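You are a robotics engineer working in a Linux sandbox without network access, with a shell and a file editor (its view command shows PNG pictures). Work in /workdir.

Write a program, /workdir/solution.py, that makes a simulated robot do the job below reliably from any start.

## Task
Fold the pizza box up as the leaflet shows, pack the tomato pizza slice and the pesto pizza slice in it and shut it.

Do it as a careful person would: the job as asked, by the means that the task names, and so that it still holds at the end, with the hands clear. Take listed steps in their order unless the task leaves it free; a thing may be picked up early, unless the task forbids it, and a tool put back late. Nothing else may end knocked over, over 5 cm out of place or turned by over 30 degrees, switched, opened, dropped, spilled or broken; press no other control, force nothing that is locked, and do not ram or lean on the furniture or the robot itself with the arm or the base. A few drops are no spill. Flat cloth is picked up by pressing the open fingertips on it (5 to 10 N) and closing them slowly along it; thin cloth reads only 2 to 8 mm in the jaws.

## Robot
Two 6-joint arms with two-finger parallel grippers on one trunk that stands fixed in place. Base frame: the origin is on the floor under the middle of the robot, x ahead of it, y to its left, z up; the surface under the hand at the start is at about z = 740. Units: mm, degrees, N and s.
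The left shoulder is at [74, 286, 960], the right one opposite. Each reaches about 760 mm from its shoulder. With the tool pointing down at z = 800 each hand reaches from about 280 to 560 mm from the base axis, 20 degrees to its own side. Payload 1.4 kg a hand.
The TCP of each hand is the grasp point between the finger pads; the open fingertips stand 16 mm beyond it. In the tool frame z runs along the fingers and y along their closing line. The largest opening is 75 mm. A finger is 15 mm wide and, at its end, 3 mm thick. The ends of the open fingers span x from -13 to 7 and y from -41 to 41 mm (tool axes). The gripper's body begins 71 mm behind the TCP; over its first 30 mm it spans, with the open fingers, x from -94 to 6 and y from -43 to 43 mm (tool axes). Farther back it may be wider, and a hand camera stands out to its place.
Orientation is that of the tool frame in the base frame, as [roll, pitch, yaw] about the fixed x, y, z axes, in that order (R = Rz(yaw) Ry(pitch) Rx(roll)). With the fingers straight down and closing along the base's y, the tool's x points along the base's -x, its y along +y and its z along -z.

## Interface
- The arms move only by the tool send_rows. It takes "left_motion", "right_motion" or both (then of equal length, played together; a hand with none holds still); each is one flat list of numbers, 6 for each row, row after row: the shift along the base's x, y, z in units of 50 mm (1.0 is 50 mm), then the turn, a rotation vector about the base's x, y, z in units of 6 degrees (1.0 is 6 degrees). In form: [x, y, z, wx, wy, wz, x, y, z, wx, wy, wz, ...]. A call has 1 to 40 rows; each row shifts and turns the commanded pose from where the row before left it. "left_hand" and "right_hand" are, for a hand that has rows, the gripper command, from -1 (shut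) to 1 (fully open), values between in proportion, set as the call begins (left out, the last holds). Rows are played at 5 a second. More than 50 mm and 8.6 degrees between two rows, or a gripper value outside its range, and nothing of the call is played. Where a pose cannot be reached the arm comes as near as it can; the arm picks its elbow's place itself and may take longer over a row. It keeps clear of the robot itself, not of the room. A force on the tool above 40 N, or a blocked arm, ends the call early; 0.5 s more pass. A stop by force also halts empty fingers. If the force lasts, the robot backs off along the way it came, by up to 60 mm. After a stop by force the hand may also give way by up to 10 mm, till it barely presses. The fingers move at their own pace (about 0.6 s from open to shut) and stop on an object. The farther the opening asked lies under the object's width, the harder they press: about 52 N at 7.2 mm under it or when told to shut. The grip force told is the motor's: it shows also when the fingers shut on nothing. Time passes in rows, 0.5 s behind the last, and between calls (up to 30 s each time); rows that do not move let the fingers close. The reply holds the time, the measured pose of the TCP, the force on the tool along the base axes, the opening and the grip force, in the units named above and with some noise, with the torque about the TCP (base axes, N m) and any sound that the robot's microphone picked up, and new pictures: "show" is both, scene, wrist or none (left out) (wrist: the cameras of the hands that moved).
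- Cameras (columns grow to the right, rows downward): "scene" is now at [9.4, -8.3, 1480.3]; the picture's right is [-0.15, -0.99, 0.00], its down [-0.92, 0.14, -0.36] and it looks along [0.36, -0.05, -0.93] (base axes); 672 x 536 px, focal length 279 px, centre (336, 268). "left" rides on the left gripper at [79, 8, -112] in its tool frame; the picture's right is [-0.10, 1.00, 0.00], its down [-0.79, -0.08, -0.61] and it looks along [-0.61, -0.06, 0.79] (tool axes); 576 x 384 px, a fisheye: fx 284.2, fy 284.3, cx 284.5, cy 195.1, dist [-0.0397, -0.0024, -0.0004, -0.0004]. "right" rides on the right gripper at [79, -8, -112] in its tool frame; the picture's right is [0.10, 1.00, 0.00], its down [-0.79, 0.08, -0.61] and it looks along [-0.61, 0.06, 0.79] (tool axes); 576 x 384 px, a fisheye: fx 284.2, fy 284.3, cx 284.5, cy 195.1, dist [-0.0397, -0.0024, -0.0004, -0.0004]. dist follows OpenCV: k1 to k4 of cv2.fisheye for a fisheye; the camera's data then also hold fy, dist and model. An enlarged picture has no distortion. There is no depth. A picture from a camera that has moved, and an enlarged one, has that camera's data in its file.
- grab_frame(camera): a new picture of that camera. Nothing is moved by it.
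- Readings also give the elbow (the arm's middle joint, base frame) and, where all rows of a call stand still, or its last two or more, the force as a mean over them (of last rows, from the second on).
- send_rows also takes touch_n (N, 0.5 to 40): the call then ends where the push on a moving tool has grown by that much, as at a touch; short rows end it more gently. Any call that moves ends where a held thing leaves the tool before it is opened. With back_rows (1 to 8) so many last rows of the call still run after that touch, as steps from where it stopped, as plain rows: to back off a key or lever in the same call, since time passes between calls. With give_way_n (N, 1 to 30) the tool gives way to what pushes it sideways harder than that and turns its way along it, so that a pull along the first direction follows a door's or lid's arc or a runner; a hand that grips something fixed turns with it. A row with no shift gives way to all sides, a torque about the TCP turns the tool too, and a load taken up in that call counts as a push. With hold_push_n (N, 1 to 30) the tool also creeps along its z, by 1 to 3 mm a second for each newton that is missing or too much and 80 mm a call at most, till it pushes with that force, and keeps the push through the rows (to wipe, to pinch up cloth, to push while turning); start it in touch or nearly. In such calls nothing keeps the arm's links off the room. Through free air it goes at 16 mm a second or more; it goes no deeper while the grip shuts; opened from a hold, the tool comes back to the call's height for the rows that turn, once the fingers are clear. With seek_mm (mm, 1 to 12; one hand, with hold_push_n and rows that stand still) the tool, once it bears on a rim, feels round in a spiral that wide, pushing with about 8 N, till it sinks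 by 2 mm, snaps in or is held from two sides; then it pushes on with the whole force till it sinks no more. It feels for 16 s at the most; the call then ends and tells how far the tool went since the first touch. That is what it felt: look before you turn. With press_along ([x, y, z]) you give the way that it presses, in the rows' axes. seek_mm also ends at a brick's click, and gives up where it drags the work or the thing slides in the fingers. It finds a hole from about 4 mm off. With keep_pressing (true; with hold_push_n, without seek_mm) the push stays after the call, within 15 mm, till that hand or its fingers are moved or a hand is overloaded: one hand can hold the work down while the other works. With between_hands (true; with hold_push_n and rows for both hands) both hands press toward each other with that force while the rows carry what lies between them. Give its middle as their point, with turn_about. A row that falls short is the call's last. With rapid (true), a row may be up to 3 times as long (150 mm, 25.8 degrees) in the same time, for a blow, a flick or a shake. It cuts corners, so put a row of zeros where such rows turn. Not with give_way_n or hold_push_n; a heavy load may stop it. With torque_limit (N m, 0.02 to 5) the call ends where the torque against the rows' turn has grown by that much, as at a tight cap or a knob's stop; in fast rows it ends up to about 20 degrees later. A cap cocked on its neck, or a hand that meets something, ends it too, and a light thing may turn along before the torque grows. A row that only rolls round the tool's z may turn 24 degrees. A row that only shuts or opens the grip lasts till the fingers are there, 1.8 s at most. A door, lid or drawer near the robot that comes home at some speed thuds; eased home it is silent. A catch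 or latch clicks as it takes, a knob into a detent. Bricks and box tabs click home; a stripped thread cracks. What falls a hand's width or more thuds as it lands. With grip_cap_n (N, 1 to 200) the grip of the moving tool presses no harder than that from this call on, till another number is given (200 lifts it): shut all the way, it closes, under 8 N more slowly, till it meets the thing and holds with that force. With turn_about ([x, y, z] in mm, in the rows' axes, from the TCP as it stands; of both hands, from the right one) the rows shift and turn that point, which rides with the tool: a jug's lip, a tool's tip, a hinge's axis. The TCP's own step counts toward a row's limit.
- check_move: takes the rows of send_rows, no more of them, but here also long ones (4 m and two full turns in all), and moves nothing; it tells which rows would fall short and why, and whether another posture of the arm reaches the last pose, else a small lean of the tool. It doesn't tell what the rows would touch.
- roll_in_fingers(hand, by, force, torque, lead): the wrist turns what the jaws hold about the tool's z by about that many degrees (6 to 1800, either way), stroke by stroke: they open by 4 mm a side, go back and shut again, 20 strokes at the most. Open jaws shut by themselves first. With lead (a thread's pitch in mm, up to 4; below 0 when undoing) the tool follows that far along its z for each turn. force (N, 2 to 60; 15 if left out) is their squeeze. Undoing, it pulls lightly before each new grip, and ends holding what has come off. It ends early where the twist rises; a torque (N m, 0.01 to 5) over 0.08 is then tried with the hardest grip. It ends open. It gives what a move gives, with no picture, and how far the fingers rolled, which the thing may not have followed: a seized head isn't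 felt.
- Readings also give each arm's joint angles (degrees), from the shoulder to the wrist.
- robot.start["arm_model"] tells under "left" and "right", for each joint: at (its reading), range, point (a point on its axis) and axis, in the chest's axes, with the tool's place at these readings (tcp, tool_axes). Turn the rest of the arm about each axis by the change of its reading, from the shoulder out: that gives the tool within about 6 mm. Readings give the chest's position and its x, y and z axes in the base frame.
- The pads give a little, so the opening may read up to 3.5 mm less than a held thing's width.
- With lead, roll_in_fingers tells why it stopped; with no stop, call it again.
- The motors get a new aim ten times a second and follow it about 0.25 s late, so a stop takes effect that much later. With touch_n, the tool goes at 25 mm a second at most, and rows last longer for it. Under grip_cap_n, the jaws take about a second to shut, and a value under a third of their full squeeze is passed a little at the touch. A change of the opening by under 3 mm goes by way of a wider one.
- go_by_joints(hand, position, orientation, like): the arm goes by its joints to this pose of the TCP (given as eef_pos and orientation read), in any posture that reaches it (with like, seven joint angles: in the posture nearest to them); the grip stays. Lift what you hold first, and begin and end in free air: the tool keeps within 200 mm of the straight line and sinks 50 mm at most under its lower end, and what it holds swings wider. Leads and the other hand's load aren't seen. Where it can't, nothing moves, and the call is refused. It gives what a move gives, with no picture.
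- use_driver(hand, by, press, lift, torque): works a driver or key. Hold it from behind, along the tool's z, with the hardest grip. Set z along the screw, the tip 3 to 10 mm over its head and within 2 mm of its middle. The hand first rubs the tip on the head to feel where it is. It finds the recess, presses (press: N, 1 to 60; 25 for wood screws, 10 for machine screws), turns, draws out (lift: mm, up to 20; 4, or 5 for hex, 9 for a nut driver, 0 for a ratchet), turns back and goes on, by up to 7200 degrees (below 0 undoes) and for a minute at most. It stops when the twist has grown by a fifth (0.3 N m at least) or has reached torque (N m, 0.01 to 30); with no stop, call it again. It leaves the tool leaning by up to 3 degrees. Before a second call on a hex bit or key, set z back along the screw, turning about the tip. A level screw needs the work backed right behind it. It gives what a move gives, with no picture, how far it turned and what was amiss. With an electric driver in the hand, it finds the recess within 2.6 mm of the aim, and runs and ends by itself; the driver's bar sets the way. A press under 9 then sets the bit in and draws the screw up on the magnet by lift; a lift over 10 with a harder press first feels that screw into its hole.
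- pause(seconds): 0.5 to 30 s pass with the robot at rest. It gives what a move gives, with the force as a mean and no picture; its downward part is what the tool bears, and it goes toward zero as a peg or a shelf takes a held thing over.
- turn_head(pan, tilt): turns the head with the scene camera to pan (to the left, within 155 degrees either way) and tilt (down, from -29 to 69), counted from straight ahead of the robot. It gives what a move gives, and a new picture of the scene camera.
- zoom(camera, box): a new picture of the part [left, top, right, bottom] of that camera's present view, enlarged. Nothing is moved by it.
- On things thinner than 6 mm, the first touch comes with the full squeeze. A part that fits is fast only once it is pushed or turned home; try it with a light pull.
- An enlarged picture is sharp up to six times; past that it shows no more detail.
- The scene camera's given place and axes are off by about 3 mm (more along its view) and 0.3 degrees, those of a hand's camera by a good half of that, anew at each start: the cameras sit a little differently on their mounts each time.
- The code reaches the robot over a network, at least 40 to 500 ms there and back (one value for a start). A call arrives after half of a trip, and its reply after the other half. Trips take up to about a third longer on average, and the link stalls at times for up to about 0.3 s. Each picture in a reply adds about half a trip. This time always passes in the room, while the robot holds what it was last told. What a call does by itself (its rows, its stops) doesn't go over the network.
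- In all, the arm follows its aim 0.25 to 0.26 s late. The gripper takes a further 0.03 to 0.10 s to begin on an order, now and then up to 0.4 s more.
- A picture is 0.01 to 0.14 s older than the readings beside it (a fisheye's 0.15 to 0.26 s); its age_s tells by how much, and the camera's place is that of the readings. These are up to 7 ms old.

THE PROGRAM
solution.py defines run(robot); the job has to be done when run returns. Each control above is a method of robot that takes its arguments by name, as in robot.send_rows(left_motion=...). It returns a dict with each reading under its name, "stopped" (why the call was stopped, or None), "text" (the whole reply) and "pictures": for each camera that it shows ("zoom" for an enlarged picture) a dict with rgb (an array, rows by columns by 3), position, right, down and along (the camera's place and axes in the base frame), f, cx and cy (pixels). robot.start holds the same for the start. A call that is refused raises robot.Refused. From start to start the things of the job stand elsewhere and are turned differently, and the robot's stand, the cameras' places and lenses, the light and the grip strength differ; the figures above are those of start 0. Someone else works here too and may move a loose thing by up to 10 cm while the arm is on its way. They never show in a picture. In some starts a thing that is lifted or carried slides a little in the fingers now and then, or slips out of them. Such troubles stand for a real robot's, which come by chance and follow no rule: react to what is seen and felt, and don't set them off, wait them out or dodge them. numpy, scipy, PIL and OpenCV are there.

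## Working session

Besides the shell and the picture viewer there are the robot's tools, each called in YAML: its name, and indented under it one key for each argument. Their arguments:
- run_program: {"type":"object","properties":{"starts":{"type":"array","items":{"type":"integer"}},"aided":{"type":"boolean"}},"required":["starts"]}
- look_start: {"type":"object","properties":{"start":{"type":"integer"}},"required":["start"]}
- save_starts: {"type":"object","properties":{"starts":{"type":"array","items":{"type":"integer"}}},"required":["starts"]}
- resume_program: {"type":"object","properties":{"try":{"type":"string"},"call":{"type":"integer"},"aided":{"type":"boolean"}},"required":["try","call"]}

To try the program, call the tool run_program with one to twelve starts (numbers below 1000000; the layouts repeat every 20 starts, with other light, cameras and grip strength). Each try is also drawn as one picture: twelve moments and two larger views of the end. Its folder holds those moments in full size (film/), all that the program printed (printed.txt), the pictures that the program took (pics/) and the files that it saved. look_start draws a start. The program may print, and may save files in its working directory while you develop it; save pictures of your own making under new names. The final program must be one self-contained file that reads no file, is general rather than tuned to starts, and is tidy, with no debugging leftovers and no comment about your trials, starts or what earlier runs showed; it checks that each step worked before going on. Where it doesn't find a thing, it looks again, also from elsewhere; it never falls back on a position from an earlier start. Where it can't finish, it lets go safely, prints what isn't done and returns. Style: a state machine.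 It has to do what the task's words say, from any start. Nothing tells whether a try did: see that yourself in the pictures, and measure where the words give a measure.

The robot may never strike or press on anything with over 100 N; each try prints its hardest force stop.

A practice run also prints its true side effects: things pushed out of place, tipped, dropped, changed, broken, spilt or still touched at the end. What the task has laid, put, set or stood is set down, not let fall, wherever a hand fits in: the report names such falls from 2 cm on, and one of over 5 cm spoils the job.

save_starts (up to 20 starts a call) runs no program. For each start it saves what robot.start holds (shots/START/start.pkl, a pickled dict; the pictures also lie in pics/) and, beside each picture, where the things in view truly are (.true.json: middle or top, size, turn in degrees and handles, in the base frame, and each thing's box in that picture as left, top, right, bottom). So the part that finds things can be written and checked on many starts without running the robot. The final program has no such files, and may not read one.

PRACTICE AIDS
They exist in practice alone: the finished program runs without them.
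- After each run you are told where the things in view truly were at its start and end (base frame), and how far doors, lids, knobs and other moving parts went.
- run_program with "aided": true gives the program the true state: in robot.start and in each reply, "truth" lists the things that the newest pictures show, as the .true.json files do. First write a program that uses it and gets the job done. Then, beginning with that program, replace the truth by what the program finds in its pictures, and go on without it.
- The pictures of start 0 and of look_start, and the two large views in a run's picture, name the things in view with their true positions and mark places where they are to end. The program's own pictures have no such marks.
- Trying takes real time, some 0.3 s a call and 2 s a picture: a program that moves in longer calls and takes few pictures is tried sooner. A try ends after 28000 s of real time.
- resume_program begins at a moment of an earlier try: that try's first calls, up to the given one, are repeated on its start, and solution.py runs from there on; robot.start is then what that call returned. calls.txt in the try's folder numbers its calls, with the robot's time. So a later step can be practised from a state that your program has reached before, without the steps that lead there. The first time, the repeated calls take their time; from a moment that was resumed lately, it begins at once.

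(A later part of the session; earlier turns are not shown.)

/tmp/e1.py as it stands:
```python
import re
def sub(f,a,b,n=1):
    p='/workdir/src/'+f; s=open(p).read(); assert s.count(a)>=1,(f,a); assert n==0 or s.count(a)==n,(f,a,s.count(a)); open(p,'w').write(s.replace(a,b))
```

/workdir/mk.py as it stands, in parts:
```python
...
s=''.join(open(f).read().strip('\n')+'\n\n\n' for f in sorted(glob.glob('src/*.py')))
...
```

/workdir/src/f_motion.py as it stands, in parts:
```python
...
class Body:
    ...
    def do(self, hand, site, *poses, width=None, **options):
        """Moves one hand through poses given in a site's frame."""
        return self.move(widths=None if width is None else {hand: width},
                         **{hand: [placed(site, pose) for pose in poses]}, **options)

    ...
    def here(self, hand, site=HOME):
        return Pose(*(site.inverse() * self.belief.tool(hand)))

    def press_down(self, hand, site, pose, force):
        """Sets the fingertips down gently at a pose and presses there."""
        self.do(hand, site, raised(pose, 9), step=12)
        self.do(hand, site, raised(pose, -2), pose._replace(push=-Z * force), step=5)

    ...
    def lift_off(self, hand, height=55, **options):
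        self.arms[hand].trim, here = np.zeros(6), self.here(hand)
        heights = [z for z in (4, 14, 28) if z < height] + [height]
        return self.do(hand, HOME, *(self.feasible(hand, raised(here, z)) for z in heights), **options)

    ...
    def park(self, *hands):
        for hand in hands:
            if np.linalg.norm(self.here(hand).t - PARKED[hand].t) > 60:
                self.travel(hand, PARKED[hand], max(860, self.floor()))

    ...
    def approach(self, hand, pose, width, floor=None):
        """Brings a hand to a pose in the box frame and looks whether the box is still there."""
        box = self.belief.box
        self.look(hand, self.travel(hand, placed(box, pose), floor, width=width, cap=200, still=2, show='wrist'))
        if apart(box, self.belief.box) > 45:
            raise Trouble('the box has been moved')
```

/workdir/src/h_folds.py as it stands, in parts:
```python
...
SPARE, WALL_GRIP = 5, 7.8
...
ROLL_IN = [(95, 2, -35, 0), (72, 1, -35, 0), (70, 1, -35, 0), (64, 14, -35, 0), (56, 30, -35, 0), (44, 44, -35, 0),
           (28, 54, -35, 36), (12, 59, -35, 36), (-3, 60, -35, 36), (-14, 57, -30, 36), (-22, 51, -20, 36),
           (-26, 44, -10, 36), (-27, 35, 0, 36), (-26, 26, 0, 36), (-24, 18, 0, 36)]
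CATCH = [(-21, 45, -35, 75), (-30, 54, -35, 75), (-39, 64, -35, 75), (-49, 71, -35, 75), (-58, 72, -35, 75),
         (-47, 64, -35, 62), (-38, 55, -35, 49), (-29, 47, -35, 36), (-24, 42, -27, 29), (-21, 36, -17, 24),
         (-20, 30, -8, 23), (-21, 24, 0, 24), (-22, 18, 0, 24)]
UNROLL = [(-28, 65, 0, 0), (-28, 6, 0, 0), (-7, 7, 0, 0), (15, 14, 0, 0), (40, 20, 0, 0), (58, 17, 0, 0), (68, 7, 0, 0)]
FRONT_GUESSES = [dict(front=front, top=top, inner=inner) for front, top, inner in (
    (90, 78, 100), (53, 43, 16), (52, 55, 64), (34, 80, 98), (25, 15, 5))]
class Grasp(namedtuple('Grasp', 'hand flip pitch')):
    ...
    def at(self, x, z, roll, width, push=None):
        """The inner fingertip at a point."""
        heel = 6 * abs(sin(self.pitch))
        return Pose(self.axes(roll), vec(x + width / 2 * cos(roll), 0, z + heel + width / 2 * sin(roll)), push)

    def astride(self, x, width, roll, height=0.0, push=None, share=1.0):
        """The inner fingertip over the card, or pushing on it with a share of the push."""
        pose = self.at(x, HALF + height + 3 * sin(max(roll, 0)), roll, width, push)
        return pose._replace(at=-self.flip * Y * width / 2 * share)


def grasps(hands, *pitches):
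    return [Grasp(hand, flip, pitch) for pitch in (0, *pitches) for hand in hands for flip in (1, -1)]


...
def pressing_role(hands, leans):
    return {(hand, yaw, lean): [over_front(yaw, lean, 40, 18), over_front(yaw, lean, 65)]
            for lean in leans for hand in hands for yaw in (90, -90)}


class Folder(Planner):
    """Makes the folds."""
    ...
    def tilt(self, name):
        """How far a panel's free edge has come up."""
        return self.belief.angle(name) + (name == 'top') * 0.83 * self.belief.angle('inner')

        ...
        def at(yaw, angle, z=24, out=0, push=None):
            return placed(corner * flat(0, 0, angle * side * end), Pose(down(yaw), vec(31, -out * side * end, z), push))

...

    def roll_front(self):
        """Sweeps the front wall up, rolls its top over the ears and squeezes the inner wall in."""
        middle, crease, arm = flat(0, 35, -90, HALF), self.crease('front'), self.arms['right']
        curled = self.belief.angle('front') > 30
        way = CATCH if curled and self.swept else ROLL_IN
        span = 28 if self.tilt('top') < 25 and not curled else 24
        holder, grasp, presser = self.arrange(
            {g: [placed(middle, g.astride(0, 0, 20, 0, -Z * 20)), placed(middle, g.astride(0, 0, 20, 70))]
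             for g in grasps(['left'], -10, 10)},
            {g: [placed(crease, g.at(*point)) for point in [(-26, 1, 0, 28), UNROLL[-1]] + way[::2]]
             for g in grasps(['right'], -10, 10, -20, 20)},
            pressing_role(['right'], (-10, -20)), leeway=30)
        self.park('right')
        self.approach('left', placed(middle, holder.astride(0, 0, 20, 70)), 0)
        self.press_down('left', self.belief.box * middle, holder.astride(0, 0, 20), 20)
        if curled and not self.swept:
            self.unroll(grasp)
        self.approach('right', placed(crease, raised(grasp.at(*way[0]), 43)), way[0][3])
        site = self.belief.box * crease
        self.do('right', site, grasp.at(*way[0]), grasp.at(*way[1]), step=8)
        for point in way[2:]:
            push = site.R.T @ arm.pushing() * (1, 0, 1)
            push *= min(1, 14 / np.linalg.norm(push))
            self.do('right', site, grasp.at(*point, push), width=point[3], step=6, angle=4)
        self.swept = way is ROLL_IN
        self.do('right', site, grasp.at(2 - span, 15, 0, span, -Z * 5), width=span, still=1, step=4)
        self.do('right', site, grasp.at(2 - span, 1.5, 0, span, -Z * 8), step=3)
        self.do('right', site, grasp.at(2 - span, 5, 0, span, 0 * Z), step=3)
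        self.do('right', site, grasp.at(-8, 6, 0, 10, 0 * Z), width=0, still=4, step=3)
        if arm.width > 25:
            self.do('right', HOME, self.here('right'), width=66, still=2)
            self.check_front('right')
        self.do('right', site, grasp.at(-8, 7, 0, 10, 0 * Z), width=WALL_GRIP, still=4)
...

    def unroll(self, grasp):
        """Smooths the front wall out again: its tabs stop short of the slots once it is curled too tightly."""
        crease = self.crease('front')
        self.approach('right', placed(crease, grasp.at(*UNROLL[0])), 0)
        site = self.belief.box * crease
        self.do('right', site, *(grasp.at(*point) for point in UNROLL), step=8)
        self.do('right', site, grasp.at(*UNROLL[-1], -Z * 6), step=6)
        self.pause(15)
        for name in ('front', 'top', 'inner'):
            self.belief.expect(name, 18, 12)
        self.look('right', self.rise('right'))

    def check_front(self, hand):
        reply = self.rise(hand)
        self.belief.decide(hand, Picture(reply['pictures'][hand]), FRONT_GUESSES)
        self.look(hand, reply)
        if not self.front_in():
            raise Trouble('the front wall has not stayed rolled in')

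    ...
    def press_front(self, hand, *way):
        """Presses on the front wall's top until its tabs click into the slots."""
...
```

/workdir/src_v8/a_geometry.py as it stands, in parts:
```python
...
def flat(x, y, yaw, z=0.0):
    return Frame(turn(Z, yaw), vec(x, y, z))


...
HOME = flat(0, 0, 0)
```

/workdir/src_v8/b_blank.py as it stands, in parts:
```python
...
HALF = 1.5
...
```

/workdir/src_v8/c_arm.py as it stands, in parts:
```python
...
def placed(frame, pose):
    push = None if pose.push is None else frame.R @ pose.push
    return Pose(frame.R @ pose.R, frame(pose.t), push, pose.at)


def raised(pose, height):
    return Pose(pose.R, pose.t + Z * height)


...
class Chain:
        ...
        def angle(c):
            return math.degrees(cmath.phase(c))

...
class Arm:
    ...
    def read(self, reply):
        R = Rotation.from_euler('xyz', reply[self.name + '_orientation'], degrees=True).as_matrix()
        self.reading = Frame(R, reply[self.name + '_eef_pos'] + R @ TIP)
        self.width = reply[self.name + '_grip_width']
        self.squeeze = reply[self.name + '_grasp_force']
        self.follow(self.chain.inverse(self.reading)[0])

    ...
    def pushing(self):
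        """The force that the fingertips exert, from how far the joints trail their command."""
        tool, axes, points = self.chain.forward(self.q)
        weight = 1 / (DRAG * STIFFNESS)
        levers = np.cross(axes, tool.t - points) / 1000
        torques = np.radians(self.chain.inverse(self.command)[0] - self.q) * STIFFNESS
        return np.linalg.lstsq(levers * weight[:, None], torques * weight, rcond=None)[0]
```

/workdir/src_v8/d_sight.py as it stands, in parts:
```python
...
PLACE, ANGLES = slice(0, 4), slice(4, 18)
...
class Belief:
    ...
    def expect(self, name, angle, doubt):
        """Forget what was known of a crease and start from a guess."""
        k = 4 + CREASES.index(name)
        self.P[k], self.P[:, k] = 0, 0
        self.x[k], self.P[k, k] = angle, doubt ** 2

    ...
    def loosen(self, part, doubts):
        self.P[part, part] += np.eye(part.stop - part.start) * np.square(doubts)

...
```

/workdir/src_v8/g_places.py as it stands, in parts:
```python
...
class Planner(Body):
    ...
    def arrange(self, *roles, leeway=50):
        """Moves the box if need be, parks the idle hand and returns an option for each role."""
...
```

```bash
cd /workdir; sh V 083_start46 255 300 front,top,inner | grep -v "LOOK" | sed 's/ l\[[^]]*\] w[0-9.]* g[0-9]* F\[[^]]*\] W[0-9]*//'; W=150 sh L 083_start46 | grep -v "survey\|recover"
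```

```text
255 travel T(345,106,0,0,0) front=52 inner=79 top=18
256 press_down T(345,106,0,0,0) front=52 inner=79 top=18
257 press_down T(345,106,0,0,0) front=52 inner=79 top=18
258 travel r[-1 -56 68] w0.2 g42 F[0 1 -3] W0 T(345,106,0,0,0) front=52 inner=79 top=18
259 unroll r[4 -142 13] w0.2 g42 F[0 -2 -1] W2 T(345,106,0,0,0) inner=42
260 unroll r[3 -146 6] w0.2 g42 F[0 -2 -5] W2 T(345,106,0,0,0) inner=25 top=-4
261 unroll r[3 -146 6] w0.2 g42 F[0 -2 -5] W2 T(345,106,0,0,0) inner=22 top=-4
262 rise r[3 -142 105] w0.2 g42 F[0 0 0] W1 T(345,106,0,0,0) front=14 inner=42 top=11
263 travel r[0 -182 50] w0.2 g43 F[0 1 -1] W1 T(345,106,0,0,0) front=14 inner=42
264 roll_front r[-2 -159 1] w0.2 g42 F[0 1 -1] W0 T(345,106,0,0,0) front=14 inner=42
265 roll_front r[0 -158 2] w0.2 g42 F[0 0 1] W0 T(345,106,0,0,0) front=14 inner=42
266 roll_front r[0 -151 14] w0.2 g43 F[0 -1 2] W0 T(345,106,0,0,0) front=14 inner=42
267 roll_front r[1 -145 31] w0.2 g42 F[0 0 1] W0 T(345,106,0,0,0) front=14 inner=42
268 roll_front r[-1 -132 44] w0.2 g42 F[0 0 1] W1 T(345,106,0,0,0) front=20 inner=47
269 roll_front r[-1 -133 44] w35.9 g0 F[0 0 0] W1 T(345,106,0,0,0) front=29 inner=54
270 roll_front r[2 -113 53] w35.9 g0 F[0 0 0] W0 T(345,106,0,0,0) front=24 inner=58
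271 roll_front r[0 -99 53] w35.9 g0 F[0 0 0] W2 T(345,106,0,0,0) front=25 inner=63
272 roll_front r[0 -91 53] w35.9 g0 F[0 1 -1] W3 T(345,106,0,0,0) front=31 inner=68
273 roll_front r[0 -83 50] w36.0 g0 F[0 2 -2] W2 T(345,106,0,0,0) front=36 inner=72
274 roll_front r[0 -79 44] w36.0 g0 F[0 2 -3] W4 T(345,106,0,0,0) front=36 inner=77
275 roll_front r[0 -76 38] w36.0 g1 F[0 2 -4] W4 T(345,106,0,0,0) front=36 inner=83
276 roll_front r[-2 -78 33] w36.1 g2 F[0 2 -7] W6 T(345,106,0,0,0) front=31 inner=83
277 roll_front r[-3 -82 10] w36.1 g1 F[0 2 -6] W4 T(345,106,0,0,0) front=2 inner=111
278 roll_front r[-3 -85 10] w24.5 g0 F[0 1 -4] W3 T(345,106,0,0,0) front=4 inner=112
279 roll_front r[-3 -86 4] w24.5 g0 F[0 1 -10] W8 T(345,106,0,0,0) inner=123
280 roll_front r[-3 -84 7] w24.5 g1 F[0 2 -3] W3 T(345,106,0,0,0) inner=119
281 roll_front r[-3 -84 9] w0.0 g39 F[0 1 -2] W1 T(345,106,0,0,0) front=12 inner=119
282 roll_front r[-2 -83 11] w8.0 g0 F[0 1 -2] W1 T(345,106,0,0,0) front=11 inner=119
283 roll_front r[-2 -86 2] w8.0 g0 F[0 0 -20] W18 T(345,106,0,0,0) inner=125
284 roll_front r[-1 -85 3] w8.0 g0 F[0 1 -8] W7 T(345,106,0,0,0) inner=125
285 roll_front r[0 -81 6] w17.8 g0 F[0 0 -4] W3 T(345,106,0,0,0) front=4 inner=126
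286 roll_front r[3 -72 14] w66.1 g0 F[0 0 -5] W2 T(345,106,0,0,0) inner=118
287 rise r[3 -68 106] w66.1 g0 F[0 0 -1] W0 T(345,106,0,0,0) front=22 inner=72
288 let_go r[3 -63 106] w66.1 g0 F[0 0 0] W0 T(345,106,0,0,0) front=22 inner=72
289 let_go r[3 -63 106] w66.1 g0 F[0 0 0] W1 T(345,109,0,0,0) front=22 inner=72
290 let_go r[3 -63 106] w66.1 g0 F[0 0 -1] W0 T(345,110,0,0,0) front=22 inner=72
291 let_go r[3 -63 106] w66.1 g0 F[0 0 -1] W1 T(345,110,0,0,0) front=22 inner=72
292 travel r[3 -62 106] w66.1 g0 F[0 0 -1] W0 T(345,110,0,0,0) front=22 inner=72
293 travel T(345,110,0,0,0)
294 views T(345,110,0,0,0)
295 travel r[-55 -32 188] w66.1 g0 F[0 0 0] W0 T(345,110,0,0,0) front=22 inner=72
296 travel T(345,110,0,0,0)
297 travel T(345,110,0,0,0) front=22 inner=72 top=23
 ARRANGE ('left', -1, 0), 'right', -1, 0), ('right', 90, -10)) at [345.1 109. 0.7] 0.0s
298 travel T(345,110,0,0,0) front=22 inner=72 top=23
299 press_down T(345,110,0,0,0) front=22 inner=72 top=23
300 press_down T(345,110,0,0,0) front=22 inner=72 top=23
287 TROUBLE in front_wall [rf:2125, roll_front:1515, check_front:1536] the front wall has not stayed rolled in
297 == calibrate t=930 T(345,110,0,0,0) d(0,-1,1) front 17/22 inner 45/72 top 54/23
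325 TROUBLE in front_wall [rf:2125, roll_front:1515, check_front:1536] the front wall has not stayed rolled in
335 == calibrate t=1031 T(345,113,0,0,0) d(1,-0,1) inner 54/71 top 42/21
363 TROUBLE in front_wall [rf:2125, roll_front:1515, check_front:1536] the front wall has not stayed rolled in
373 == calibrate t=1133 T(345,116,0,0,0) d(1,-0,1) inner 56/72 top 41/20
401 TROUBLE in front_wall [rf:2125, roll_front:1515, check_front:1536] the front wall has not stayed rolled in
411 == calibrate t=1233 T(345,117,0,0,0) d(1,-1,1) inner 54/73 top 42/20
439 TROUBLE in front_wall [rf:2125, roll_front:1515, check_front:1536] the front wall has not stayed rolled in
449 == calibrate t=1334 T(345,120,0,0,0) d(1,-1,1) inner 57/74 top 39/21
477 TROUBLE in front_wall [rf:2125, roll_front:1515, check_front:1536] the front wall has not stayed rolled in
487 == calibrate t=1436 T(345,122,0,0,0) d(2,-1,1) inner 56/76 top 44/23
517 TROUBLE in front_wall [rf:2125, roll_front:1515, check_front:1536] the front wall has not stayed rolled in
```

```bash
cd /workdir; python3 - <<'PY'
exec(open('/tmp/e1.py').read())
f='h_folds.py'
sub(f,"(58, 17, 0, 0), (68, 7, 0, 0)]\n","""(60, 16, 0, 0), (73, 6, 0, 0)]
ROLL_AGAIN = [(92, 2, -35, 0), (62, 2, -35, 0), (53, 13, -35, 0), (44, 26, -35, 0), (30, 39, -35, 0), (16, 46, -35, 0),
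              (6, 48, -35, 0), (-4, 50, -35, 24), (-11, 48, -30, 24), (-17, 43, -20, 24), (-21, 35, -10, 24),
              (-22, 26, 0, 24), (-22, 18, 0, 24)]
""")
sub(f,'''        curled = self.belief.angle('front') > 30
        way = CATCH if curled and self.swept else ROLL_IN
        span = 28 if self.tilt('top') < 25 and not curled else 24
''','''        way = CATCH if self.swept and self.belief.angle('front') > 42 else ROLL_AGAIN
        way, span = (ROLL_IN, 28) if self.belief.angle('front') < 10 and self.tilt('top') < 40 else (way, 24)
''')
sub(f,"if curled and not self.swept:","if way is ROLL_AGAIN:")
sub(f,"self.swept = way is ROLL_IN","self.swept = way is not CATCH")
sub(f,'''        for name in ('front', 'top', 'inner'):
            self.belief.expect(name, 18, 12)
''','''        for name, angle in ('front', 14), ('top', 11), ('inner', 35):
            self.belief.expect(name, angle, 10)
''')
PY
cat > dev/extra.py <<'EOF'
_rf=Folder.roll_front
def rf(s):
    LAST['once']=LAST.get('once',0)+1
    if LAST['once']==1: s.swept=False
    if LAST['once']==3: raise SystemExit
    return _rf(s)
Folder.roll_front=rf
EOF
python3 mk.py dev lid_edges runs/080_start46/cp_front_wall_254.pkl runs/080_start47/cp_front_wall_298.pkl
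```

```text
(no output)
```

resume_program:
  try: "080_start46"
  call: 254
  aided: true

```text
start 46: the program ran to its end; ended at 1057 s after 82 calls; force stops 0; side effects: none; picture: runs/084_start46/film.png
truly, at the start (base frame, mm): pizza box middle [356.0, 120.0, 741.0], turned 1.0 degrees; tomato pizza slice middle [458.0, -245.0, 763.0], turned -113.0 degrees; pizza box inside top [356.0, 122.0, 743.0], turned 1.0 degrees; pesto pizza slice middle [547.0, -290.0, 763.0], turned -120.0 degrees; pizza box left side middle [256.0, 119.0, 741.0], turned to 0.0 degrees (shut 90.0, open 0.0); pizza box front wall middle [358.0, 15.0, 741.0], turned to -0.0 degrees (shut 90.0, open 0.0); pizza box left front ear middle [258.0, 13.0, 741.0], turned to 0.0 degrees (shut 90.0, open 0.0); pizza box wall top middle [358.0, -7.0, 741.0], turned to 0.0 degrees (shut 90.0, open 0.0); pizza box back wall middle [354.0, 226.0, 741.0], turned to -0.0 degrees (shut 90.0, open 0.0); pizza box inner wall middle [358.0, -28.0, 741.0], turned to 0.0 degrees (shut 90.0, open 0.0); pizza box right side middle [456.0, 122.0, 741.0], turned to 0.0 degrees (shut 90.0, open 0.0); pizza box left back ear middle [255.0, 223.0, 741.0], turned to 0.0 degrees (shut 90.0, open 0.0); pizza box right front ear middle [457.0, 16.0, 741.0], turned to 0.0 degrees (shut 90.0, open 0.0); pizza box right back ear middle [454.0, 226.0, 741.0], turned to 0.0 degrees (shut 90.0, open 0.0); slim beaker middle [400.0, -790.0, 796.0], turned -90.0 degrees; pizza box lid middle [353.0, 326.0, 741.0], turned to 0.0 degrees (shut 90.0, open 0.0)
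truly, at the end (base frame, mm): pizza box middle [345.0, 111.0, 742.0], turned 0.0 degrees; tomato pizza slice middle [458.0, -245.0, 763.0], turned -113.0 degrees; pizza box inside top [345.0, 112.0, 743.0], turned 0.0 degrees; pesto pizza slice middle [547.0, -290.0, 763.0], turned -120.0 degrees; pizza box left back ear middle [283.0, 194.0, 761.0], turned to 88.7 degrees (shut 90.0, open 0.0); pizza box left side middle [262.0, 110.0, 760.0], turned to 86.9 degrees (shut 90.0, open 0.0); pizza box right back ear middle [404.0, 195.0, 760.0], turned to 88.2 degrees (shut 90.0, open 0.0); pizza box back wall middle [344.0, 216.0, 741.0], turned to -0.0 degrees (shut 90.0, open 0.0); pizza box right side middle [426.0, 111.0, 760.0], turned to 90.8 degrees (shut 90.0, open 0.0); pizza box left front ear middle [285.0, 26.0, 761.0], turned to 88.2 degrees (shut 90.0, open 0.0); pizza box lid middle [343.0, 316.0, 741.0], turned to 0.0 degrees (shut 90.0, open 0.0); pizza box inner wall middle [345.0, -4.0, 781.0], turned to 39.8 degrees (shut 90.0, open 0.0); pizza box left lid wing middle [252.0, 318.0, 742.0], turned to 0.0 degrees (shut 90.0, open 0.0); pizza box right front ear middle [404.0, 27.0, 760.0], turned to 88.1 degrees (shut 90.0, open 0.0); pizza box front wall middle [345.0, 7.0, 750.0], turned to 26.7 degrees (shut 90.0, open 0.0); pizza box wall top middle [345.0, -10.0, 762.0], turned to 46.4 degrees (shut 90.0, open 0.0)
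truly, parts that move: pizza box left side turns from 90 (shut) to 0 (open) degrees: 0 at the start, 0 to 90.6 on the way, 86.9 at the end; pizza box front wall turns from 90 (shut) to 0 (open) degrees: -0 at the start, -0 to 67.2 on the way, 26.7 at the end; pizza box left front ear turns from 90 (shut) to 0 (open) degrees: 0 at the start, 0 to 91.3 on the way, 88.2 at the end; pizza box wall top turns from 90 (shut) to 0 (open) degrees: 0 at the start, -4.8 to 89.3 on the way, 46.4 at the end; pizza box back wall turns from 90 (shut) to 0 (open) degrees: -0 at the start, -0 to 0.2 on the way, -0 at the end; pizza box inner wall turns from 90 (shut) to 0 (open) degrees: 0 at the start, 0 to 78.8 on the way, 39.8 at the end; pizza box right side turns from 90 (shut) to 0 (open) degrees: 0 at the start, 0 to 91 on the way, 90.8 at the end; pizza box left back ear turns from 90 (shut) to 0 (open) degrees: 0 at the start, 0 to 88.8 on the way, 88.7 at the end
front_wall: the front wall has not stayed rolled in
front_wall: the front wall has not stayed rolled in
```

```bash
cd /workdir; sh V 084_start46 258 330 front,top,inner | grep -v "LOOK\|let_go\|travel\|press_down\|views" | sed 's/ l\[[^]]*\] w[0-9.]* g[0-9]* F\[[^]]*\] W[0-9]*//; s/T([^)]*)//'
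```

```text
259 unroll r[5 -130 12] w0.2 g42 F[1 -6 2] W6  front=11 inner=53 top=3
260 unroll r[3 -131 5] w0.2 g42 F[1 -5 -2] W6  front=2 inner=55 top=4
261 unroll r[4 -130 5] w0.2 g42 F[1 -5 -1] W5  inner=55 top=4
262 rise r[3 -128 106] w0.2 g42 F[0 0 -1] W0  front=14 inner=63
264 roll_front r[1 -148 4] w0.2 g42 F[0 1 -2] W0  front=14 inner=63
265 roll_front r[-2 -141 11] w0.2 g42 F[0 0 0] W2  front=14 inner=63
266 roll_front r[-1 -132 26] w0.2 g42 F[0 0 1] W0  front=15 inner=64
267 roll_front r[-1 -121 38] w0.2 g42 F[0 0 1] W1  front=26 inner=69
268 roll_front r[1 -105 49] w0.2 g43 F[0 1 -1] W2  front=32 inner=76
269 roll_front r[2 -91 54] w0.2 g43 F[0 1 -1] W1  front=25 inner=78
270 roll_front r[3 -90 50] w23.9 g0 F[0 1 -1] W1  front=20 inner=79
271 roll_front r[1 -86 45] w23.9 g0 F[0 0 -1] W0  front=19 inner=79
272 roll_front r[2 -82 43] w23.9 g0 F[0 1 -1] W3  front=19 inner=79
273 roll_front r[2 -77 37] w23.9 g0 F[0 0 -1] W4  front=19 inner=79
274 roll_front r[2 -77 30] w23.9 g0 F[0 0 -2] W2  front=19 inner=79
275 roll_front r[2 -78 21] w23.9 g0 F[0 1 -2] W1  front=19 inner=79
276 roll_front r[-1 -83 7] w23.9 g0 F[0 0 -2] W1  front=18 inner=78
277 roll_front r[-1 -84 1] w24.0 g1 F[0 1 -8] W9  front=5 inner=78
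278 roll_front r[1 -79 6] w24.4 g0 F[0 1 -1] W1  front=14 inner=78
279 roll_front r[-2 -82 7] w0.0 g42 F[0 1 0] W0  front=14 inner=78
280 roll_front r[-3 -83 7] w8.0 g0 F[0 1 -1] W1  front=14 inner=78
281 roll_front r[-4 -88 -1] w8.0 g0 F[0 0 -17] W17  front=2 inner=78
282 roll_front r[-3 -86 1] w8.0 g0 F[0 0 -7] W4  front=4 inner=78
283 roll_front r[-3 -84 3] w17.9 g0 F[0 0 0] W1  front=14 inner=78
284 roll_front r[-1 -78 4] w65.6 g0 F[0 -1 -2] W0  front=3 inner=77
285 rise r[-1 -76 105] w65.7 g0 F[0 0 0] W1  front=14 inner=72 top=20
 ARRANGE ('left', -1, 0), 'right', -1, 0), ('right', 90, -10)) at [344.6 106.2 0.6] 0.0s
300 unroll r[4 -148 13] w0.1 g43 F[0 -2 -1] W1  inner=30 top=-3
301 unroll r[3 -154 2] w0.1 g43 F[0 -2 -3] W3  inner=6 top=-5
302 unroll r[3 -154 2] w0.1 g42 F[0 -2 -3] W2  inner=4 top=-5
303 rise r[0 -156 107] w0.1 g42 F[0 0 1] W0  front=14 inner=24 top=10
305 roll_front r[0 -148 4] w0.1 g43 F[0 1 -1] W1  front=14 inner=24 top=10
306 roll_front r[-1 -141 11] w0.1 g42 F[0 0 0] W0  front=14 inner=25 top=11
307 roll_front r[-2 -134 25] w0.1 g42 F[0 0 0] W1  front=21 inner=28 top=14
308 roll_front r[-2 -123 37] w0.1 g43 F[0 1 0] W1  front=34 inner=34 top=21
309 roll_front r[-2 -108 45] w0.1 g42 F[0 2 -1] W1  front=51 inner=39 top=27
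310 roll_front r[-1 -95 50] w0.1 g43 F[0 2 0] W2  front=61 inner=42 top=31
311 roll_front r[-1 -92 50] w23.8 g0 F[0 2 0] W0  front=60 inner=49 top=34
312 roll_front r[-2 -87 50] w24.1 g1 F[0 2 -1] W3  front=64 inner=51 top=35
313 roll_front r[-1 -81 50] w24.1 g0 F[0 3 -4] W4  front=67 inner=50 top=42
314 roll_front r[-2 -79 43] w24.2 g1 F[0 4 -7] W9  front=67 inner=50 top=56
315 roll_front r[-2 -78 39] w24.4 g2 F[0 4 -10] W12  front=64 inner=53 top=65
316 roll_front r[-6 -75 37] w24.5 g2 F[0 5 -17] W17  front=64 inner=49 top=69
317 roll_front r[-4 -78 37] w24.4 g1 F[0 2 -13] W12  front=62 inner=48 top=70
318 roll_front r[-4 -79 36] w24.4 g2 F[0 3 -20] W20  front=62 inner=48 top=71
319 roll_front r[-4 -78 37] w24.4 g2 F[0 2 -11] W11  front=60 inner=48 top=71
320 roll_front r[-5 -90 37] w0.0 g40 F[0 3 -12] W12  front=58 inner=49 top=73
321 roll_front r[-4 -92 38] w7.7 g0 F[0 3 -12] W11  front=56 inner=50 top=73
322 roll_front r[-6 -98 31] w7.6 g0 F[0 2 -29] W29  front=52 inner=32 top=88
323 roll_front r[-4 -97 34] w7.7 g0 F[0 3 -19] W19  front=51 inner=30 top=89
324 roll_front r[-5 -100 35] w17.0 g0 F[0 4 -13] W14  front=50 inner=32 top=88
325 roll_front r[-4 -123 42] w65.6 g0 F[-1 3 -3] W5  front=51 inner=46 top=77
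326 rise r[-2 -130 104] w65.7 g0 F[0 1 4] W1  front=27 inner=40 top=46
```

```bash
cd /workdir; python3 - <<'PY'
exec(open('/tmp/e1.py').read())
f='h_folds.py'
s=open('/workdir/src/'+f).read()
a=s.index('UNROLL = '); b=s.index('FRONT_GUESSES = ')
s=s[:a]+'''UNROLL = [(-28, 65, 0, 0), (-28, 7, 0, 0), (-7, 8, 0, 0), (15, 18, 0, 0), (36, 26, 0, 0), (50, 25, 0, 0),
          (61, 19, 0, 0), (68, 11, 0, 0), (71, 5, 0, 0)]
ROLL_AGAIN = [(92, 2, -35, 0), (62, 2, -35, 0), (53, 13, -35, 0), (44, 26, -35, 0), (30, 38, -35, 0), (17, 44, -38, 0),
              (8, 46, -42, 14), (-1, 46, -45, 28), (-9, 49, -45, 28), (-19, 50, -45, 28), (-23, 46, -35, 28)] + CATCH[8:]
'''+s[b:]
open('/workdir/src/'+f,'w').write(s)
sub(f,'''        self.approach('right', placed(crease, raised(grasp.at(*way[0]), 43)), way[0][3])
        site = self.belief.box * crease
        self.do('right', site, grasp.at(*way[0]), grasp.at(*way[1]), step=8)
        for point in way[2:]:
            push = site.R.T @ arm.pushing() * (1, 0, 1)
            push *= min(1, 14 / np.linalg.norm(push))
            self.do('right', site, grasp.at(*point, push), width=point[3], step=6, angle=4)
''','''        site = self.sweep(grasp, way)
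''')
sub(f,'''        crease = self.crease('front')
        self.approach('right', placed(crease, grasp.at(*UNROLL[0])), 0)
        site = self.belief.box * crease
        self.do('right', site, *(grasp.at(*point) for point in UNROLL), step=8)
''','''        site = self.sweep(grasp, UNROLL)
''')
sub(f,"UNROLL = [(-28, 65, 0, 0), (-28, 7, 0, 0)","UNROLL = [(-28, 22, 0, 0), (-28, 7, 0, 0)")
sub(f,'''    def unroll(self, grasp):''','''    def sweep(self, grasp, way):
        """Takes a fingertip along points about the front crease, making up for what holds it back."""
        crease = self.crease('front')
        self.approach(grasp.hand, placed(crease, raised(grasp.at(*way[0]), 43)), way[0][3])
        site = self.belief.box * crease
        self.do(grasp.hand, site, grasp.at(*way[0]), grasp.at(*way[1]), step=8)
        for point in way[2:]:
            push = site.R.T @ self.arms[grasp.hand].pushing() * (1, 0, 1)
            push *= min(1, 14 / np.linalg.norm(push))
            self.do(grasp.hand, site, grasp.at(*point, push), width=point[3], step=6, angle=4)
        return site

    def unroll(self, grasp):''')
sub(f,"('inner', 35)","('inner', 28)")
PY
python3 mk.py dev lid_edges runs/080_start46/cp_front_wall_254.pkl runs/080_start47/cp_front_wall_298.pkl
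```

```text
(no output)
```

resume_program:
  try: "080_start46"
  call: 254
  aided: true

```text
start 46: the program ran to its end; ended at 1022 s after 85 calls; force stops 1, the hardest at 40 N; side effects: none; picture: runs/085_start46/film.png
truly, at the start (base frame, mm): pizza box middle [356.0, 120.0, 741.0], turned 1.0 degrees; tomato pizza slice middle [458.0, -245.0, 763.0], turned -113.0 degrees; pizza box inside top [356.0, 122.0, 743.0], turned 1.0 degrees; pesto pizza slice middle [547.0, -290.0, 763.0], turned -120.0 degrees; pizza box left side middle [256.0, 119.0, 741.0], turned to 0.0 degrees (shut 90.0, open 0.0); pizza box front wall middle [358.0, 15.0, 741.0], turned to -0.0 degrees (shut 90.0, open 0.0); pizza box left front ear middle [258.0, 13.0, 741.0], turned to 0.0 degrees (shut 90.0, open 0.0); pizza box wall top middle [358.0, -7.0, 741.0], turned to 0.0 degrees (shut 90.0, open 0.0); pizza box back wall middle [354.0, 226.0, 741.0], turned to -0.0 degrees (shut 90.0, open 0.0); pizza box inner wall middle [358.0, -28.0, 741.0], turned to 0.0 degrees (shut 90.0, open 0.0); pizza box right side middle [456.0, 122.0, 741.0], turned to 0.0 degrees (shut 90.0, open 0.0); pizza box left back ear middle [255.0, 223.0, 741.0], turned to 0.0 degrees (shut 90.0, open 0.0); pizza box right front ear middle [457.0, 16.0, 741.0], turned to 0.0 degrees (shut 90.0, open 0.0); pizza box right back ear middle [454.0, 226.0, 741.0], turned to 0.0 degrees (shut 90.0, open 0.0); slim beaker middle [400.0, -790.0, 796.0], turned -90.0 degrees; pizza box lid middle [353.0, 326.0, 741.0], turned to 0.0 degrees (shut 90.0, open 0.0)
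truly, at the end (base frame, mm): pizza box middle [346.0, 90.0, 741.0], turned 0.0 degrees; tomato pizza slice middle [458.0, -245.0, 763.0], turned -113.0 degrees; pizza box inside top [346.0, 92.0, 743.0], turned 0.0 degrees; pesto pizza slice middle [547.0, -290.0, 763.0], turned -120.0 degrees; pizza box left back ear middle [284.0, 173.0, 761.0], turned to 88.6 degrees (shut 90.0, open 0.0); pizza box left side middle [263.0, 90.0, 760.0], turned to 86.9 degrees (shut 90.0, open 0.0); pizza box back wall middle [345.0, 195.0, 742.0], turned to 0.0 degrees (shut 90.0, open 0.0); pizza box right back ear middle [406.0, 174.0, 759.0], turned to 88.1 degrees (shut 90.0, open 0.0); pizza box right side middle [427.0, 90.0, 760.0], turned to 90.9 degrees (shut 90.0, open 0.0); pizza box inner wall middle [346.0, -14.0, 792.0], turned to 57.8 degrees (shut 90.0, open 0.0); pizza box left front ear middle [287.0, 6.0, 761.0], turned to 87.6 degrees (shut 90.0, open 0.0); pizza box lid middle [345.0, 295.0, 742.0], turned to -0.0 degrees (shut 90.0, open 0.0); pizza box left lid wing middle [254.0, 297.0, 742.0], turned to 0.0 degrees (shut 90.0, open 0.0); pizza box wall top middle [346.0, -22.0, 773.0], turned to 13.2 degrees (shut 90.0, open 0.0); pizza box front wall middle [346.0, -9.0, 756.0], turned to 49.9 degrees (shut 90.0, open 0.0); pizza box right front ear middle [405.0, 6.0, 760.0], turned to 88.2 degrees (shut 90.0, open 0.0)
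truly, parts that move: pizza box left side turns from 90 (shut) to 0 (open) degrees: 0 at the start, 0 to 91 on the way, 86.9 at the end; pizza box front wall turns from 90 (shut) to 0 (open) degrees: -0 at the start, -0 to 90.7 on the way, 49.9 at the end; pizza box left front ear turns from 90 (shut) to 0 (open) degrees: 0 at the start, 0 to 90.1 on the way, 87.6 at the end; pizza box wall top turns from 90 (shut) to 0 (open) degrees: 0 at the start, -14.7 to 25.5 on the way, 13.2 at the end; pizza box back wall turns from 90 (shut) to 0 (open) degrees: -0 at the start, -0 to 0.2 on the way, 0 at the end; pizza box inner wall turns from 90 (shut) to 0 (open) degrees: 0 at the start, 0 to 113.1 on the way, 57.8 at the end; pizza box right side turns from 90 (shut) to 0 (open) degrees: 0 at the start, 0 to 91 on the way, 90.9 at the end; pizza box left back ear turns from 90 (shut) to 0 (open) degrees: 0 at the start, 0 to 88.8 on the way, 88.6 at the end
front_wall: the arm stopped: stopped in row 30 (right hand): the force on the tool passed its limit at 40 N (the readings are from after the stop); the commanded pose is now the measured one
front_wall: the front wall has not stayed rolled in
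```

```bash
cd /workdir; sh V 085_start46 258 340 front,top,inner | grep -v "LOOK\|let_go\|travel\|press_down\|views" | sed 's/ l\[[^]]*\] w[0-9.]* g[0-9]* F\[[^]]*\] W[0-9]*//; s/T([^)]*)//' | head -48
```

```text
259 sweep r[-3 -57 9] w0.1 g42 F[0 0 -2] W0  front=52 inner=79 top=18
260 sweep r[-6 -73 3] w0.1 g42 F[1 0 -1] W1  front=37 inner=77 top=18
261 sweep r[-3 -96 15] w0.1 g41 F[0 0 0] W0  front=32 inner=59 top=10
262 sweep r[-3 -118 25] w0.1 g43 F[0 0 0] W4  front=27 inner=50 top=4
263 sweep r[0 -126 25] w0.1 g42 F[0 -2 1] W3  front=23 inner=50 top=3
264 sweep r[-3 -149 23] w0.1 g42 F[0 -2 0] W2  inner=45
265 sweep r[-2 -154 18] w0.1 g43 F[0 -1 -4] W1  inner=36 top=-2
266 sweep r[-3 -160 4] w0.1 g42 F[0 -1 -3] W2  inner=10 top=-4
267 unroll r[-1 -158 3] w0.1 g42 F[0 0 -4] W3  inner=4 top=-5
268 unroll r[-1 -158 3] w0.1 g43 F[0 0 -4] W3  inner=4 top=-5
269 rise r[-2 -157 105] w0.1 g43 F[0 0 1] W1  front=14 inner=24 top=10
271 sweep r[0 -146 3] w0.1 g42 F[0 0 1] W2  front=14 inner=24
272 sweep r[-1 -143 12] w0.1 g43 F[0 0 1] W0  front=14 inner=24
273 sweep r[-2 -132 25] w0.1 g43 F[0 -1 1] W0  front=22 inner=29
274 sweep r[-1 -122 38] w0.1 g43 F[0 1 0] W1  front=35 inner=33
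275 sweep r[0 -107 45] w0.1 g42 F[0 2 0] W2  front=51 inner=40
276 sweep r[3 -96 49] w13.9 g0 F[0 1 1] W1  front=58 inner=46
277 sweep r[0 -90 53] w27.9 g0 F[1 3 -1] W5  front=55 inner=47
278 sweep r[1 -87 53] w27.6 g0 F[1 5 -4] W7  front=64 inner=47
279 sweep r[1 -69 53] w27.6 g0 F[1 3 -5] W6  front=85 inner=47
280 sweep r[0 -64 50] w27.6 g0 F[0 0 -6] W5  front=89 inner=50
281 sweep r[1 -75 46] w29.4 g0 F[0 2 -8] W8  front=68 inner=58
282 sweep r[1 -75 42] w24.0 g0 F[1 2 -11] W9  front=68 inner=58
283 sweep r[1 -75 39] w23.4 g0 F[0 2 -14] W14  front=68 inner=58
284 sweep r[1 -74 37] w23.3 g0 F[1 2 -18] W16  front=68 inner=58
285 sweep r[1 -74 36] w23.3 g1 F[1 3 -20] W18  front=68 inner=58
286 roll_front r[1 -74 37] w23.2 g1 F[0 1 -13] W11  front=68 inner=58
287 roll_front r[1 -74 35] w23.2 g0 F[1 2 -21] W19  front=67 inner=58
288 roll_front r[1 -73 37] w23.3 g1 F[1 2 -12] W11  front=67 inner=58
289 roll_front r[0 -76 35] w0.0 g39 F[0 2 -11] W10  front=77 inner=62
290 roll_front r[1 -72 36] w7.8 g0 F[0 1 -10] W9  front=76 inner=62
291 roll_front r[3 -58 3] w7.8 g0 F[1 -3 -17] W3  front=79 inner=80
300 anchor r[-4 -59 59] w22.0 g0 F[0 1 2] W1  front=44 inner=40
302 anchor r[-3 -56 62] w22.0 g0 F[0 0 0] W0  front=44 inner=40
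 ARRANGE ('left', -1, 0), 'right', -1, 0), ('right', 90, -10)) at [346.4 88.6 0.5] 0.0s
312 sweep r[-1 -87 35] w74.4 g0 F[0 0 0] W2  front=44 inner=40 top=26
313 sweep r[0 -83 40] w74.4 g0 F[0 0 -1] W1  front=44 inner=40 top=26
314 sweep r[-1 -77 44] w74.5 g1 F[0 1 0] W1  front=50 inner=40 top=26
315 sweep r[-1 -67 49] w74.4 g1 F[0 3 -1] W3  front=65 inner=40 top=26
316 sweep r[-2 -67 48] w62.0 g0 F[0 3 -1] W2  front=77 inner=39 top=25
317 sweep r[-3 -67 47] w49.0 g1 F[0 4 0] W4  front=85 inner=39 top=25
318 sweep r[-2 -76 43] w37.5 g16 F[1 7 -4] W9  front=73 inner=91 top=-3
319 sweep r[-2 -79 37] w34.0 g53 F[0 8 -5] W11  front=72 inner=113 top=-15
320 sweep r[-1 -75 37] w34.0 g53 F[0 7 -4] W10  front=80 inner=113 top=-14
321 sweep r[-2 -69 35] w34.0 g53 F[1 6 -5] W7  front=87 inner=113 top=-14
322 sweep r[-2 -68 33] w34.0 g54 F[1 4 -6] W8  front=91 inner=112 top=-8
323 sweep r[-5 -66 31] w34.0 g54 F[1 4 -10] W10  front=90 inner=112 top=-7
324 roll_front r[-5 -79 28] w34.0 g54 F[0 1 -10] W9  front=74 inner=111 top=12
```

```bash
cd /workdir; python3 - <<'PY'
exec(open('/tmp/e1.py').read())
f='h_folds.py'
s=open('/workdir/src/'+f).read()
a=s.index('ROLL_AGAIN = '); b=s.index('FRONT_GUESSES = ')
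s=s[:a]+'''ROLL_AGAIN = [(92, 2, -35, 0), (62, 2, -35, 0), (53, 13, -35, 0), (44, 26, -35, 0), (32, 37, -40, 34), (17, 43, -45, 34),
              (3, 45, -45, 34), (-9, 46, -45, 32), (-20, 47, -45, 29), (-23, 44, -35, 28)] + CATCH[8:]
'''+s[b:]
a=s.index('    def roll_front(self):'); b=s.index('    def sweep(self')
s=s[:a]+'''    def roll_front(self):
        """Sweeps the front wall up, rolls its top over the ears and squeezes the inner wall in."""
        middle, crease = flat(0, 35, -90, HALF), self.crease('front')
        front, curl = self.belief.angle('front'), self.belief.angle('top') + self.belief.angle('inner')
        way = ROLL_IN if front < 10 and curl < 45 else CATCH if self.swept and front > 42 and curl > 85 else ROLL_AGAIN
        holder, grasp, presser = self.arrange(
            {g: [placed(middle, g.astride(0, 0, 20, 0, -Z * 20)), placed(middle, g.astride(0, 0, 20, 70))]
             for g in grasps(['left'], -10, 10)},
            {g: [placed(crease, g.at(*point)) for point in [(-26, 1, 0, 28), UNROLL[-1]] + way[::2]]
             for g in grasps(['right'], -10, 10, -20, 20)},
            pressing_role(['right'], (-10, -20)), leeway=30)
        self.park('right')
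        self.approach('left', placed(middle, holder.astride(0, 0, 20, 70)), 0)
        self.press_down('left', self.belief.box * middle, holder.astride(0, 0, 20), 20)
        if way is ROLL_AGAIN:
            self.unroll(grasp)
        self.swept = way is not CATCH
        self.pinch_front(grasp, self.sweep(grasp, way), 28 if way is ROLL_IN else 24)
        self.do('right', HOME, self.here('right'), width=66, still=2)
        self.belief.loosen(PLACE, [4, 4, 1, 0])
        self.check_front('right')
        self.press_front(*presser)
        self.lift_off('left', 70)

'''+s[b:]
s=s.replace('''    def check_front(self, hand):''','''    def pinch_front(self, grasp, site, span):
        """Sinks the jaws over the rolled wall and squeezes the tabs up to their slots, unless the wall jams."""
        hand, arm = grasp.hand, self.arms[grasp.hand]
        self.do(hand, site, grasp.at(2 - span, 15, 0, span, -Z * 5), width=span, still=1, step=4)
        self.do(hand, site, grasp.at(2 - span, 1.5, 0, span, -Z * 8), step=3)
        self.do(hand, site, grasp.at(2 - span, 5, 0, span, 0 * Z), step=3)
        if self.here(hand, site).t[2] > 20:
            return
        self.do(hand, site, grasp.at(-8, 6, 0, 10, 0 * Z), width=0, still=4, step=3)
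        if arm.width > 25:
            return
        self.do(hand, site, grasp.at(-8, 7, 0, 10, 0 * Z), width=WALL_GRIP, still=4)
        for width in (WALL_GRIP + 5, WALL_GRIP) if arm.squeeze > 18 else ():
            self.do(hand, site, grasp.at(-8, 7, 0, 10, 0 * Z), width=width, still=4)
        self.do(hand, site, grasp.at(-8, 1.5, 0, 10, -Z * 18), step=2, still=1)
        self.do(hand, site, grasp.at(-8, 1.5, 0, 10, -Z * 7), step=4)
        self.do(hand, site, grasp.at(-10, 4, 0, 16, -Z), width=18, step=4, still=1)

    def check_front(self, hand):''')
open('/workdir/src/'+f,'w').write(s)
PY
sed -i 's/roll_front/(roll_front|sweep|pinch_front|unroll)/' FR
python3 mk.py dev lid_edges runs/080_start46/cp_front_wall_254.pkl runs/080_start47/cp_front_wall_298.pkl
```

```text
(no output)
```

resume_program:
  try: "080_start46"
  call: 254
  aided: true

```text
start 46: the program ran to its end; ended at 1067 s after 98 calls; force stops 0; side effects: none; picture: runs/086_start46/film.png
truly, at the start (base frame, mm): pizza box middle [356.0, 120.0, 741.0], turned 1.0 degrees; tomato pizza slice middle [458.0, -245.0, 763.0], turned -113.0 degrees; pizza box inside top [356.0, 122.0, 743.0], turned 1.0 degrees; pesto pizza slice middle [547.0, -290.0, 763.0], turned -120.0 degrees; pizza box left side middle [256.0, 119.0, 741.0], turned to 0.0 degrees (shut 90.0, open 0.0); pizza box front wall middle [358.0, 15.0, 741.0], turned to -0.0 degrees (shut 90.0, open 0.0); pizza box left front ear middle [258.0, 13.0, 741.0], turned to 0.0 degrees (shut 90.0, open 0.0); pizza box wall top middle [358.0, -7.0, 741.0], turned to 0.0 degrees (shut 90.0, open 0.0); pizza box back wall middle [354.0, 226.0, 741.0], turned to -0.0 degrees (shut 90.0, open 0.0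); pizza box inner wall middle [358.0, -28.0, 741.0], turned to 0.0 degrees (shut 90.0, open 0.0); pizza box right side middle [456.0, 122.0, 741.0], turned to 0.0 degrees (shut 90.0, open 0.0); pizza box left back ear middle [255.0, 223.0, 741.0], turned to 0.0 degrees (shut 90.0, open 0.0); pizza box right front ear middle [457.0, 16.0, 741.0], turned to 0.0 degrees (shut 90.0, open 0.0); pizza box right back ear middle [454.0, 226.0, 741.0], turned to 0.0 degrees (shut 90.0, open 0.0); slim beaker middle [400.0, -790.0, 796.0], turned -90.0 degrees; pizza box lid middle [353.0, 326.0, 741.0], turned to 0.0 degrees (shut 90.0, open 0.0)
truly, at the end (base frame, mm): pizza box middle [344.0, 112.0, 741.0], turned 0.0 degrees; tomato pizza slice middle [458.0, -245.0, 763.0], turned -113.0 degrees; pizza box inside top [344.0, 114.0, 743.0], turned 0.0 degrees; pesto pizza slice middle [547.0, -290.0, 763.0], turned -120.0 degrees; pizza box left back ear middle [283.0, 196.0, 761.0], turned to 88.7 degrees (shut 90.0, open 0.0); pizza box left side middle [262.0, 112.0, 760.0], turned to 86.9 degrees (shut 90.0, open 0.0); pizza box right back ear middle [404.0, 197.0, 760.0], turned to 88.2 degrees (shut 90.0, open 0.0); pizza box back wall middle [344.0, 218.0, 741.0], turned to 0.0 degrees (shut 90.0, open 0.0); pizza box inner wall middle [345.0, 15.0, 789.0], turned to 64.6 degrees (shut 90.0, open 0.0); pizza box right side middle [426.0, 113.0, 760.0], turned to 90.7 degrees (shut 90.0, open 0.0); pizza box left front ear middle [285.0, 28.0, 761.0], turned to 88.3 degrees (shut 90.0, open 0.0); pizza box wall top middle [345.0, 2.0, 774.0], turned to 21.8 degrees (shut 90.0, open 0.0); pizza box lid middle [344.0, 318.0, 742.0], turned to -0.0 degrees (shut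 90.0, open 0.0); pizza box front wall middle [345.0, 14.0, 756.0], turned to 52.2 degrees (shut 90.0, open 0.0); pizza box left lid wing middle [253.0, 320.0, 742.0], turned to 0.0 degrees (shut 90.0, open 0.0); pizza box right front ear middle [403.0, 29.0, 760.0], turned to 88.2 degrees (shut 90.0, open 0.0)
truly, parts that move: pizza box left side turns from 90 (shut) to 0 (open) degrees: 0 at the start, 0 to 90.5 on the way, 86.9 at the end; pizza box front wall turns from 90 (shut) to 0 (open) degrees: -0 at the start, -0 to 90.6 on the way, 52.2 at the end; pizza box left front ear turns from 90 (shut) to 0 (open) degrees: 0 at the start, 0 to 89.9 on the way, 88.3 at the end; pizza box wall top turns from 90 (shut) to 0 (open) degrees: 0 at the start, -4.9 to 61.3 on the way, 21.8 at the end; pizza box back wall turns from 90 (shut) to 0 (open) degrees: -0 at the start, -0 to 2.1 on the way, 0 at the end; pizza box inner wall turns from 90 (shut) to 0 (open) degrees: 0 at the start, 0 to 118.4 on the way, 64.6 at the end; pizza box right side turns from 90 (shut) to 0 (open) degrees: 0 at the start, 0 to 91 on the way, 90.7 at the end; pizza box left back ear turns from 90 (shut) to 0 (open) degrees: 0 at the start, 0 to 88.8 on the way, 88.7 at the end
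front_wall: the front wall has not stayed rolled in
front_wall: the front wall has not stayed rolled in
```

```bash
cd /workdir; sh V 086_start46 268 340 front,top,inner | grep -v "LOOK\|let_go\|travel\|press_down\|views" | sed 's/ l\[[^]]*\] w[0-9.]* g[0-9]* F\[[^]]*\] W[0-9]*//; s/T([^)]*)//' | head -36
```

```text
268 unroll r[-1 -160 0] w0.0 g42 F[0 0 -4] W3  inner=4 top=-5
269 rise r[-2 -160 105] w0.0 g42 F[1 0 1] W0  front=14 inner=24 top=10
271 sweep r[-1 -147 3] w0.0 g42 F[0 0 1] W2  front=14 inner=24
272 sweep r[0 -142 13] w0.0 g42 F[0 -1 1] W0  front=15 inner=24
273 sweep r[-1 -133 27] w0.0 g42 F[0 -1 1] W1  front=22 inner=29
274 sweep r[0 -132 30] w34.4 g0 F[0 1 1] W0  front=36 inner=38
275 sweep r[3 -117 36] w34.0 g0 F[1 3 -1] W2  front=49 inner=43
276 sweep r[1 -101 39] w34.0 g0 F[0 3 -1] W3  front=64 inner=47
277 sweep r[0 -90 38] w31.5 g0 F[0 3 -2] W3  front=62 inner=56
278 sweep r[-1 -87 30] w37.0 g44 F[0 5 -1] W6  front=43 inner=84
279 sweep r[-1 -80 32] w36.8 g54 F[0 5 0] W6  front=56 inner=84
280 sweep r[0 -78 32] w37.0 g54 F[0 3 3] W5  front=64 inner=84
281 sweep r[0 -75 33] w37.0 g54 F[0 1 5] W5  front=70 inner=84
282 sweep r[0 -76 33] w37.0 g54 F[0 0 5] W6  front=70 inner=84
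283 sweep r[0 -80 30] w36.9 g54 F[0 0 5] W6  front=69 inner=84
284 sweep r[0 -77 27] w36.9 g53 F[0 1 2] W4  front=70 inner=84
285 pinch_front r[-2 -91 13] w36.8 g53 F[0 2 -5] W4  front=50 inner=86
286 pinch_front r[-3 -93 9] w36.8 g54 F[0 2 -12] W11  front=44 inner=87
287 pinch_front r[-3 -93 11] w36.4 g52 F[0 3 -3] W3  front=44 inner=87
288 pinch_front r[-3 -91 11] w36.4 g52 F[0 2 -2] W2  front=43 inner=87
289 roll_front r[-3 -93 12] w66.5 g0 F[0 0 1] W1  front=30 inner=39
290 rise r[-4 -93 104] w66.5 g0 F[0 0 1] W0  front=30 inner=39 top=22
291 rise r[-5 -93 157] w66.5 g0 F[0 0 1] W1  front=30 inner=39 top=22
292 check_front r[-4 -88 105] w66.5 g0 F[0 0 -1] W1  front=30 inner=39 top=22
 ARRANGE ('left', -1, 0), 'right', -1, 0), ('right', 90, -10)) at [345.1 110.7 0.5] 0.0s
307 sweep r[-3 -61 9] w0.3 g42 F[0 0 -1] W1  front=30 inner=39 top=22
308 sweep r[-6 -81 4] w0.3 g42 F[0 0 0] W1  front=30 inner=39 top=22
309 sweep r[-6 -100 19] w0.3 g42 F[0 0 1] W2  front=30 inner=39 top=22
310 sweep r[-4 -120 29] w0.3 g42 F[0 0 2] W2  front=26 inner=35 top=18
311 sweep r[-2 -130 29] w0.3 g42 F[0 0 1] W2  front=18 inner=30 top=13
312 sweep r[-3 -143 24] w0.3 g42 F[0 -1 0] W1  front=9 inner=24 top=8
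313 sweep r[-2 -152 14] w0.3 g42 F[0 -1 -1] W0  front=3 inner=17 top=3
314 sweep r[-2 -157 9] w0.3 g42 F[0 -1 -1] W2  inner=14
315 unroll r[-2 -159 1] w0.3 g42 F[0 -1 -2] W3  inner=3 top=-3
316 unroll r[-2 -159 1] w0.3 g42 F[0 -1 -2] W3  inner=3 top=-3
317 rise r[-4 -160 106] w0.3 g42 F[0 0 2] W0  front=13 inner=22 top=10
```

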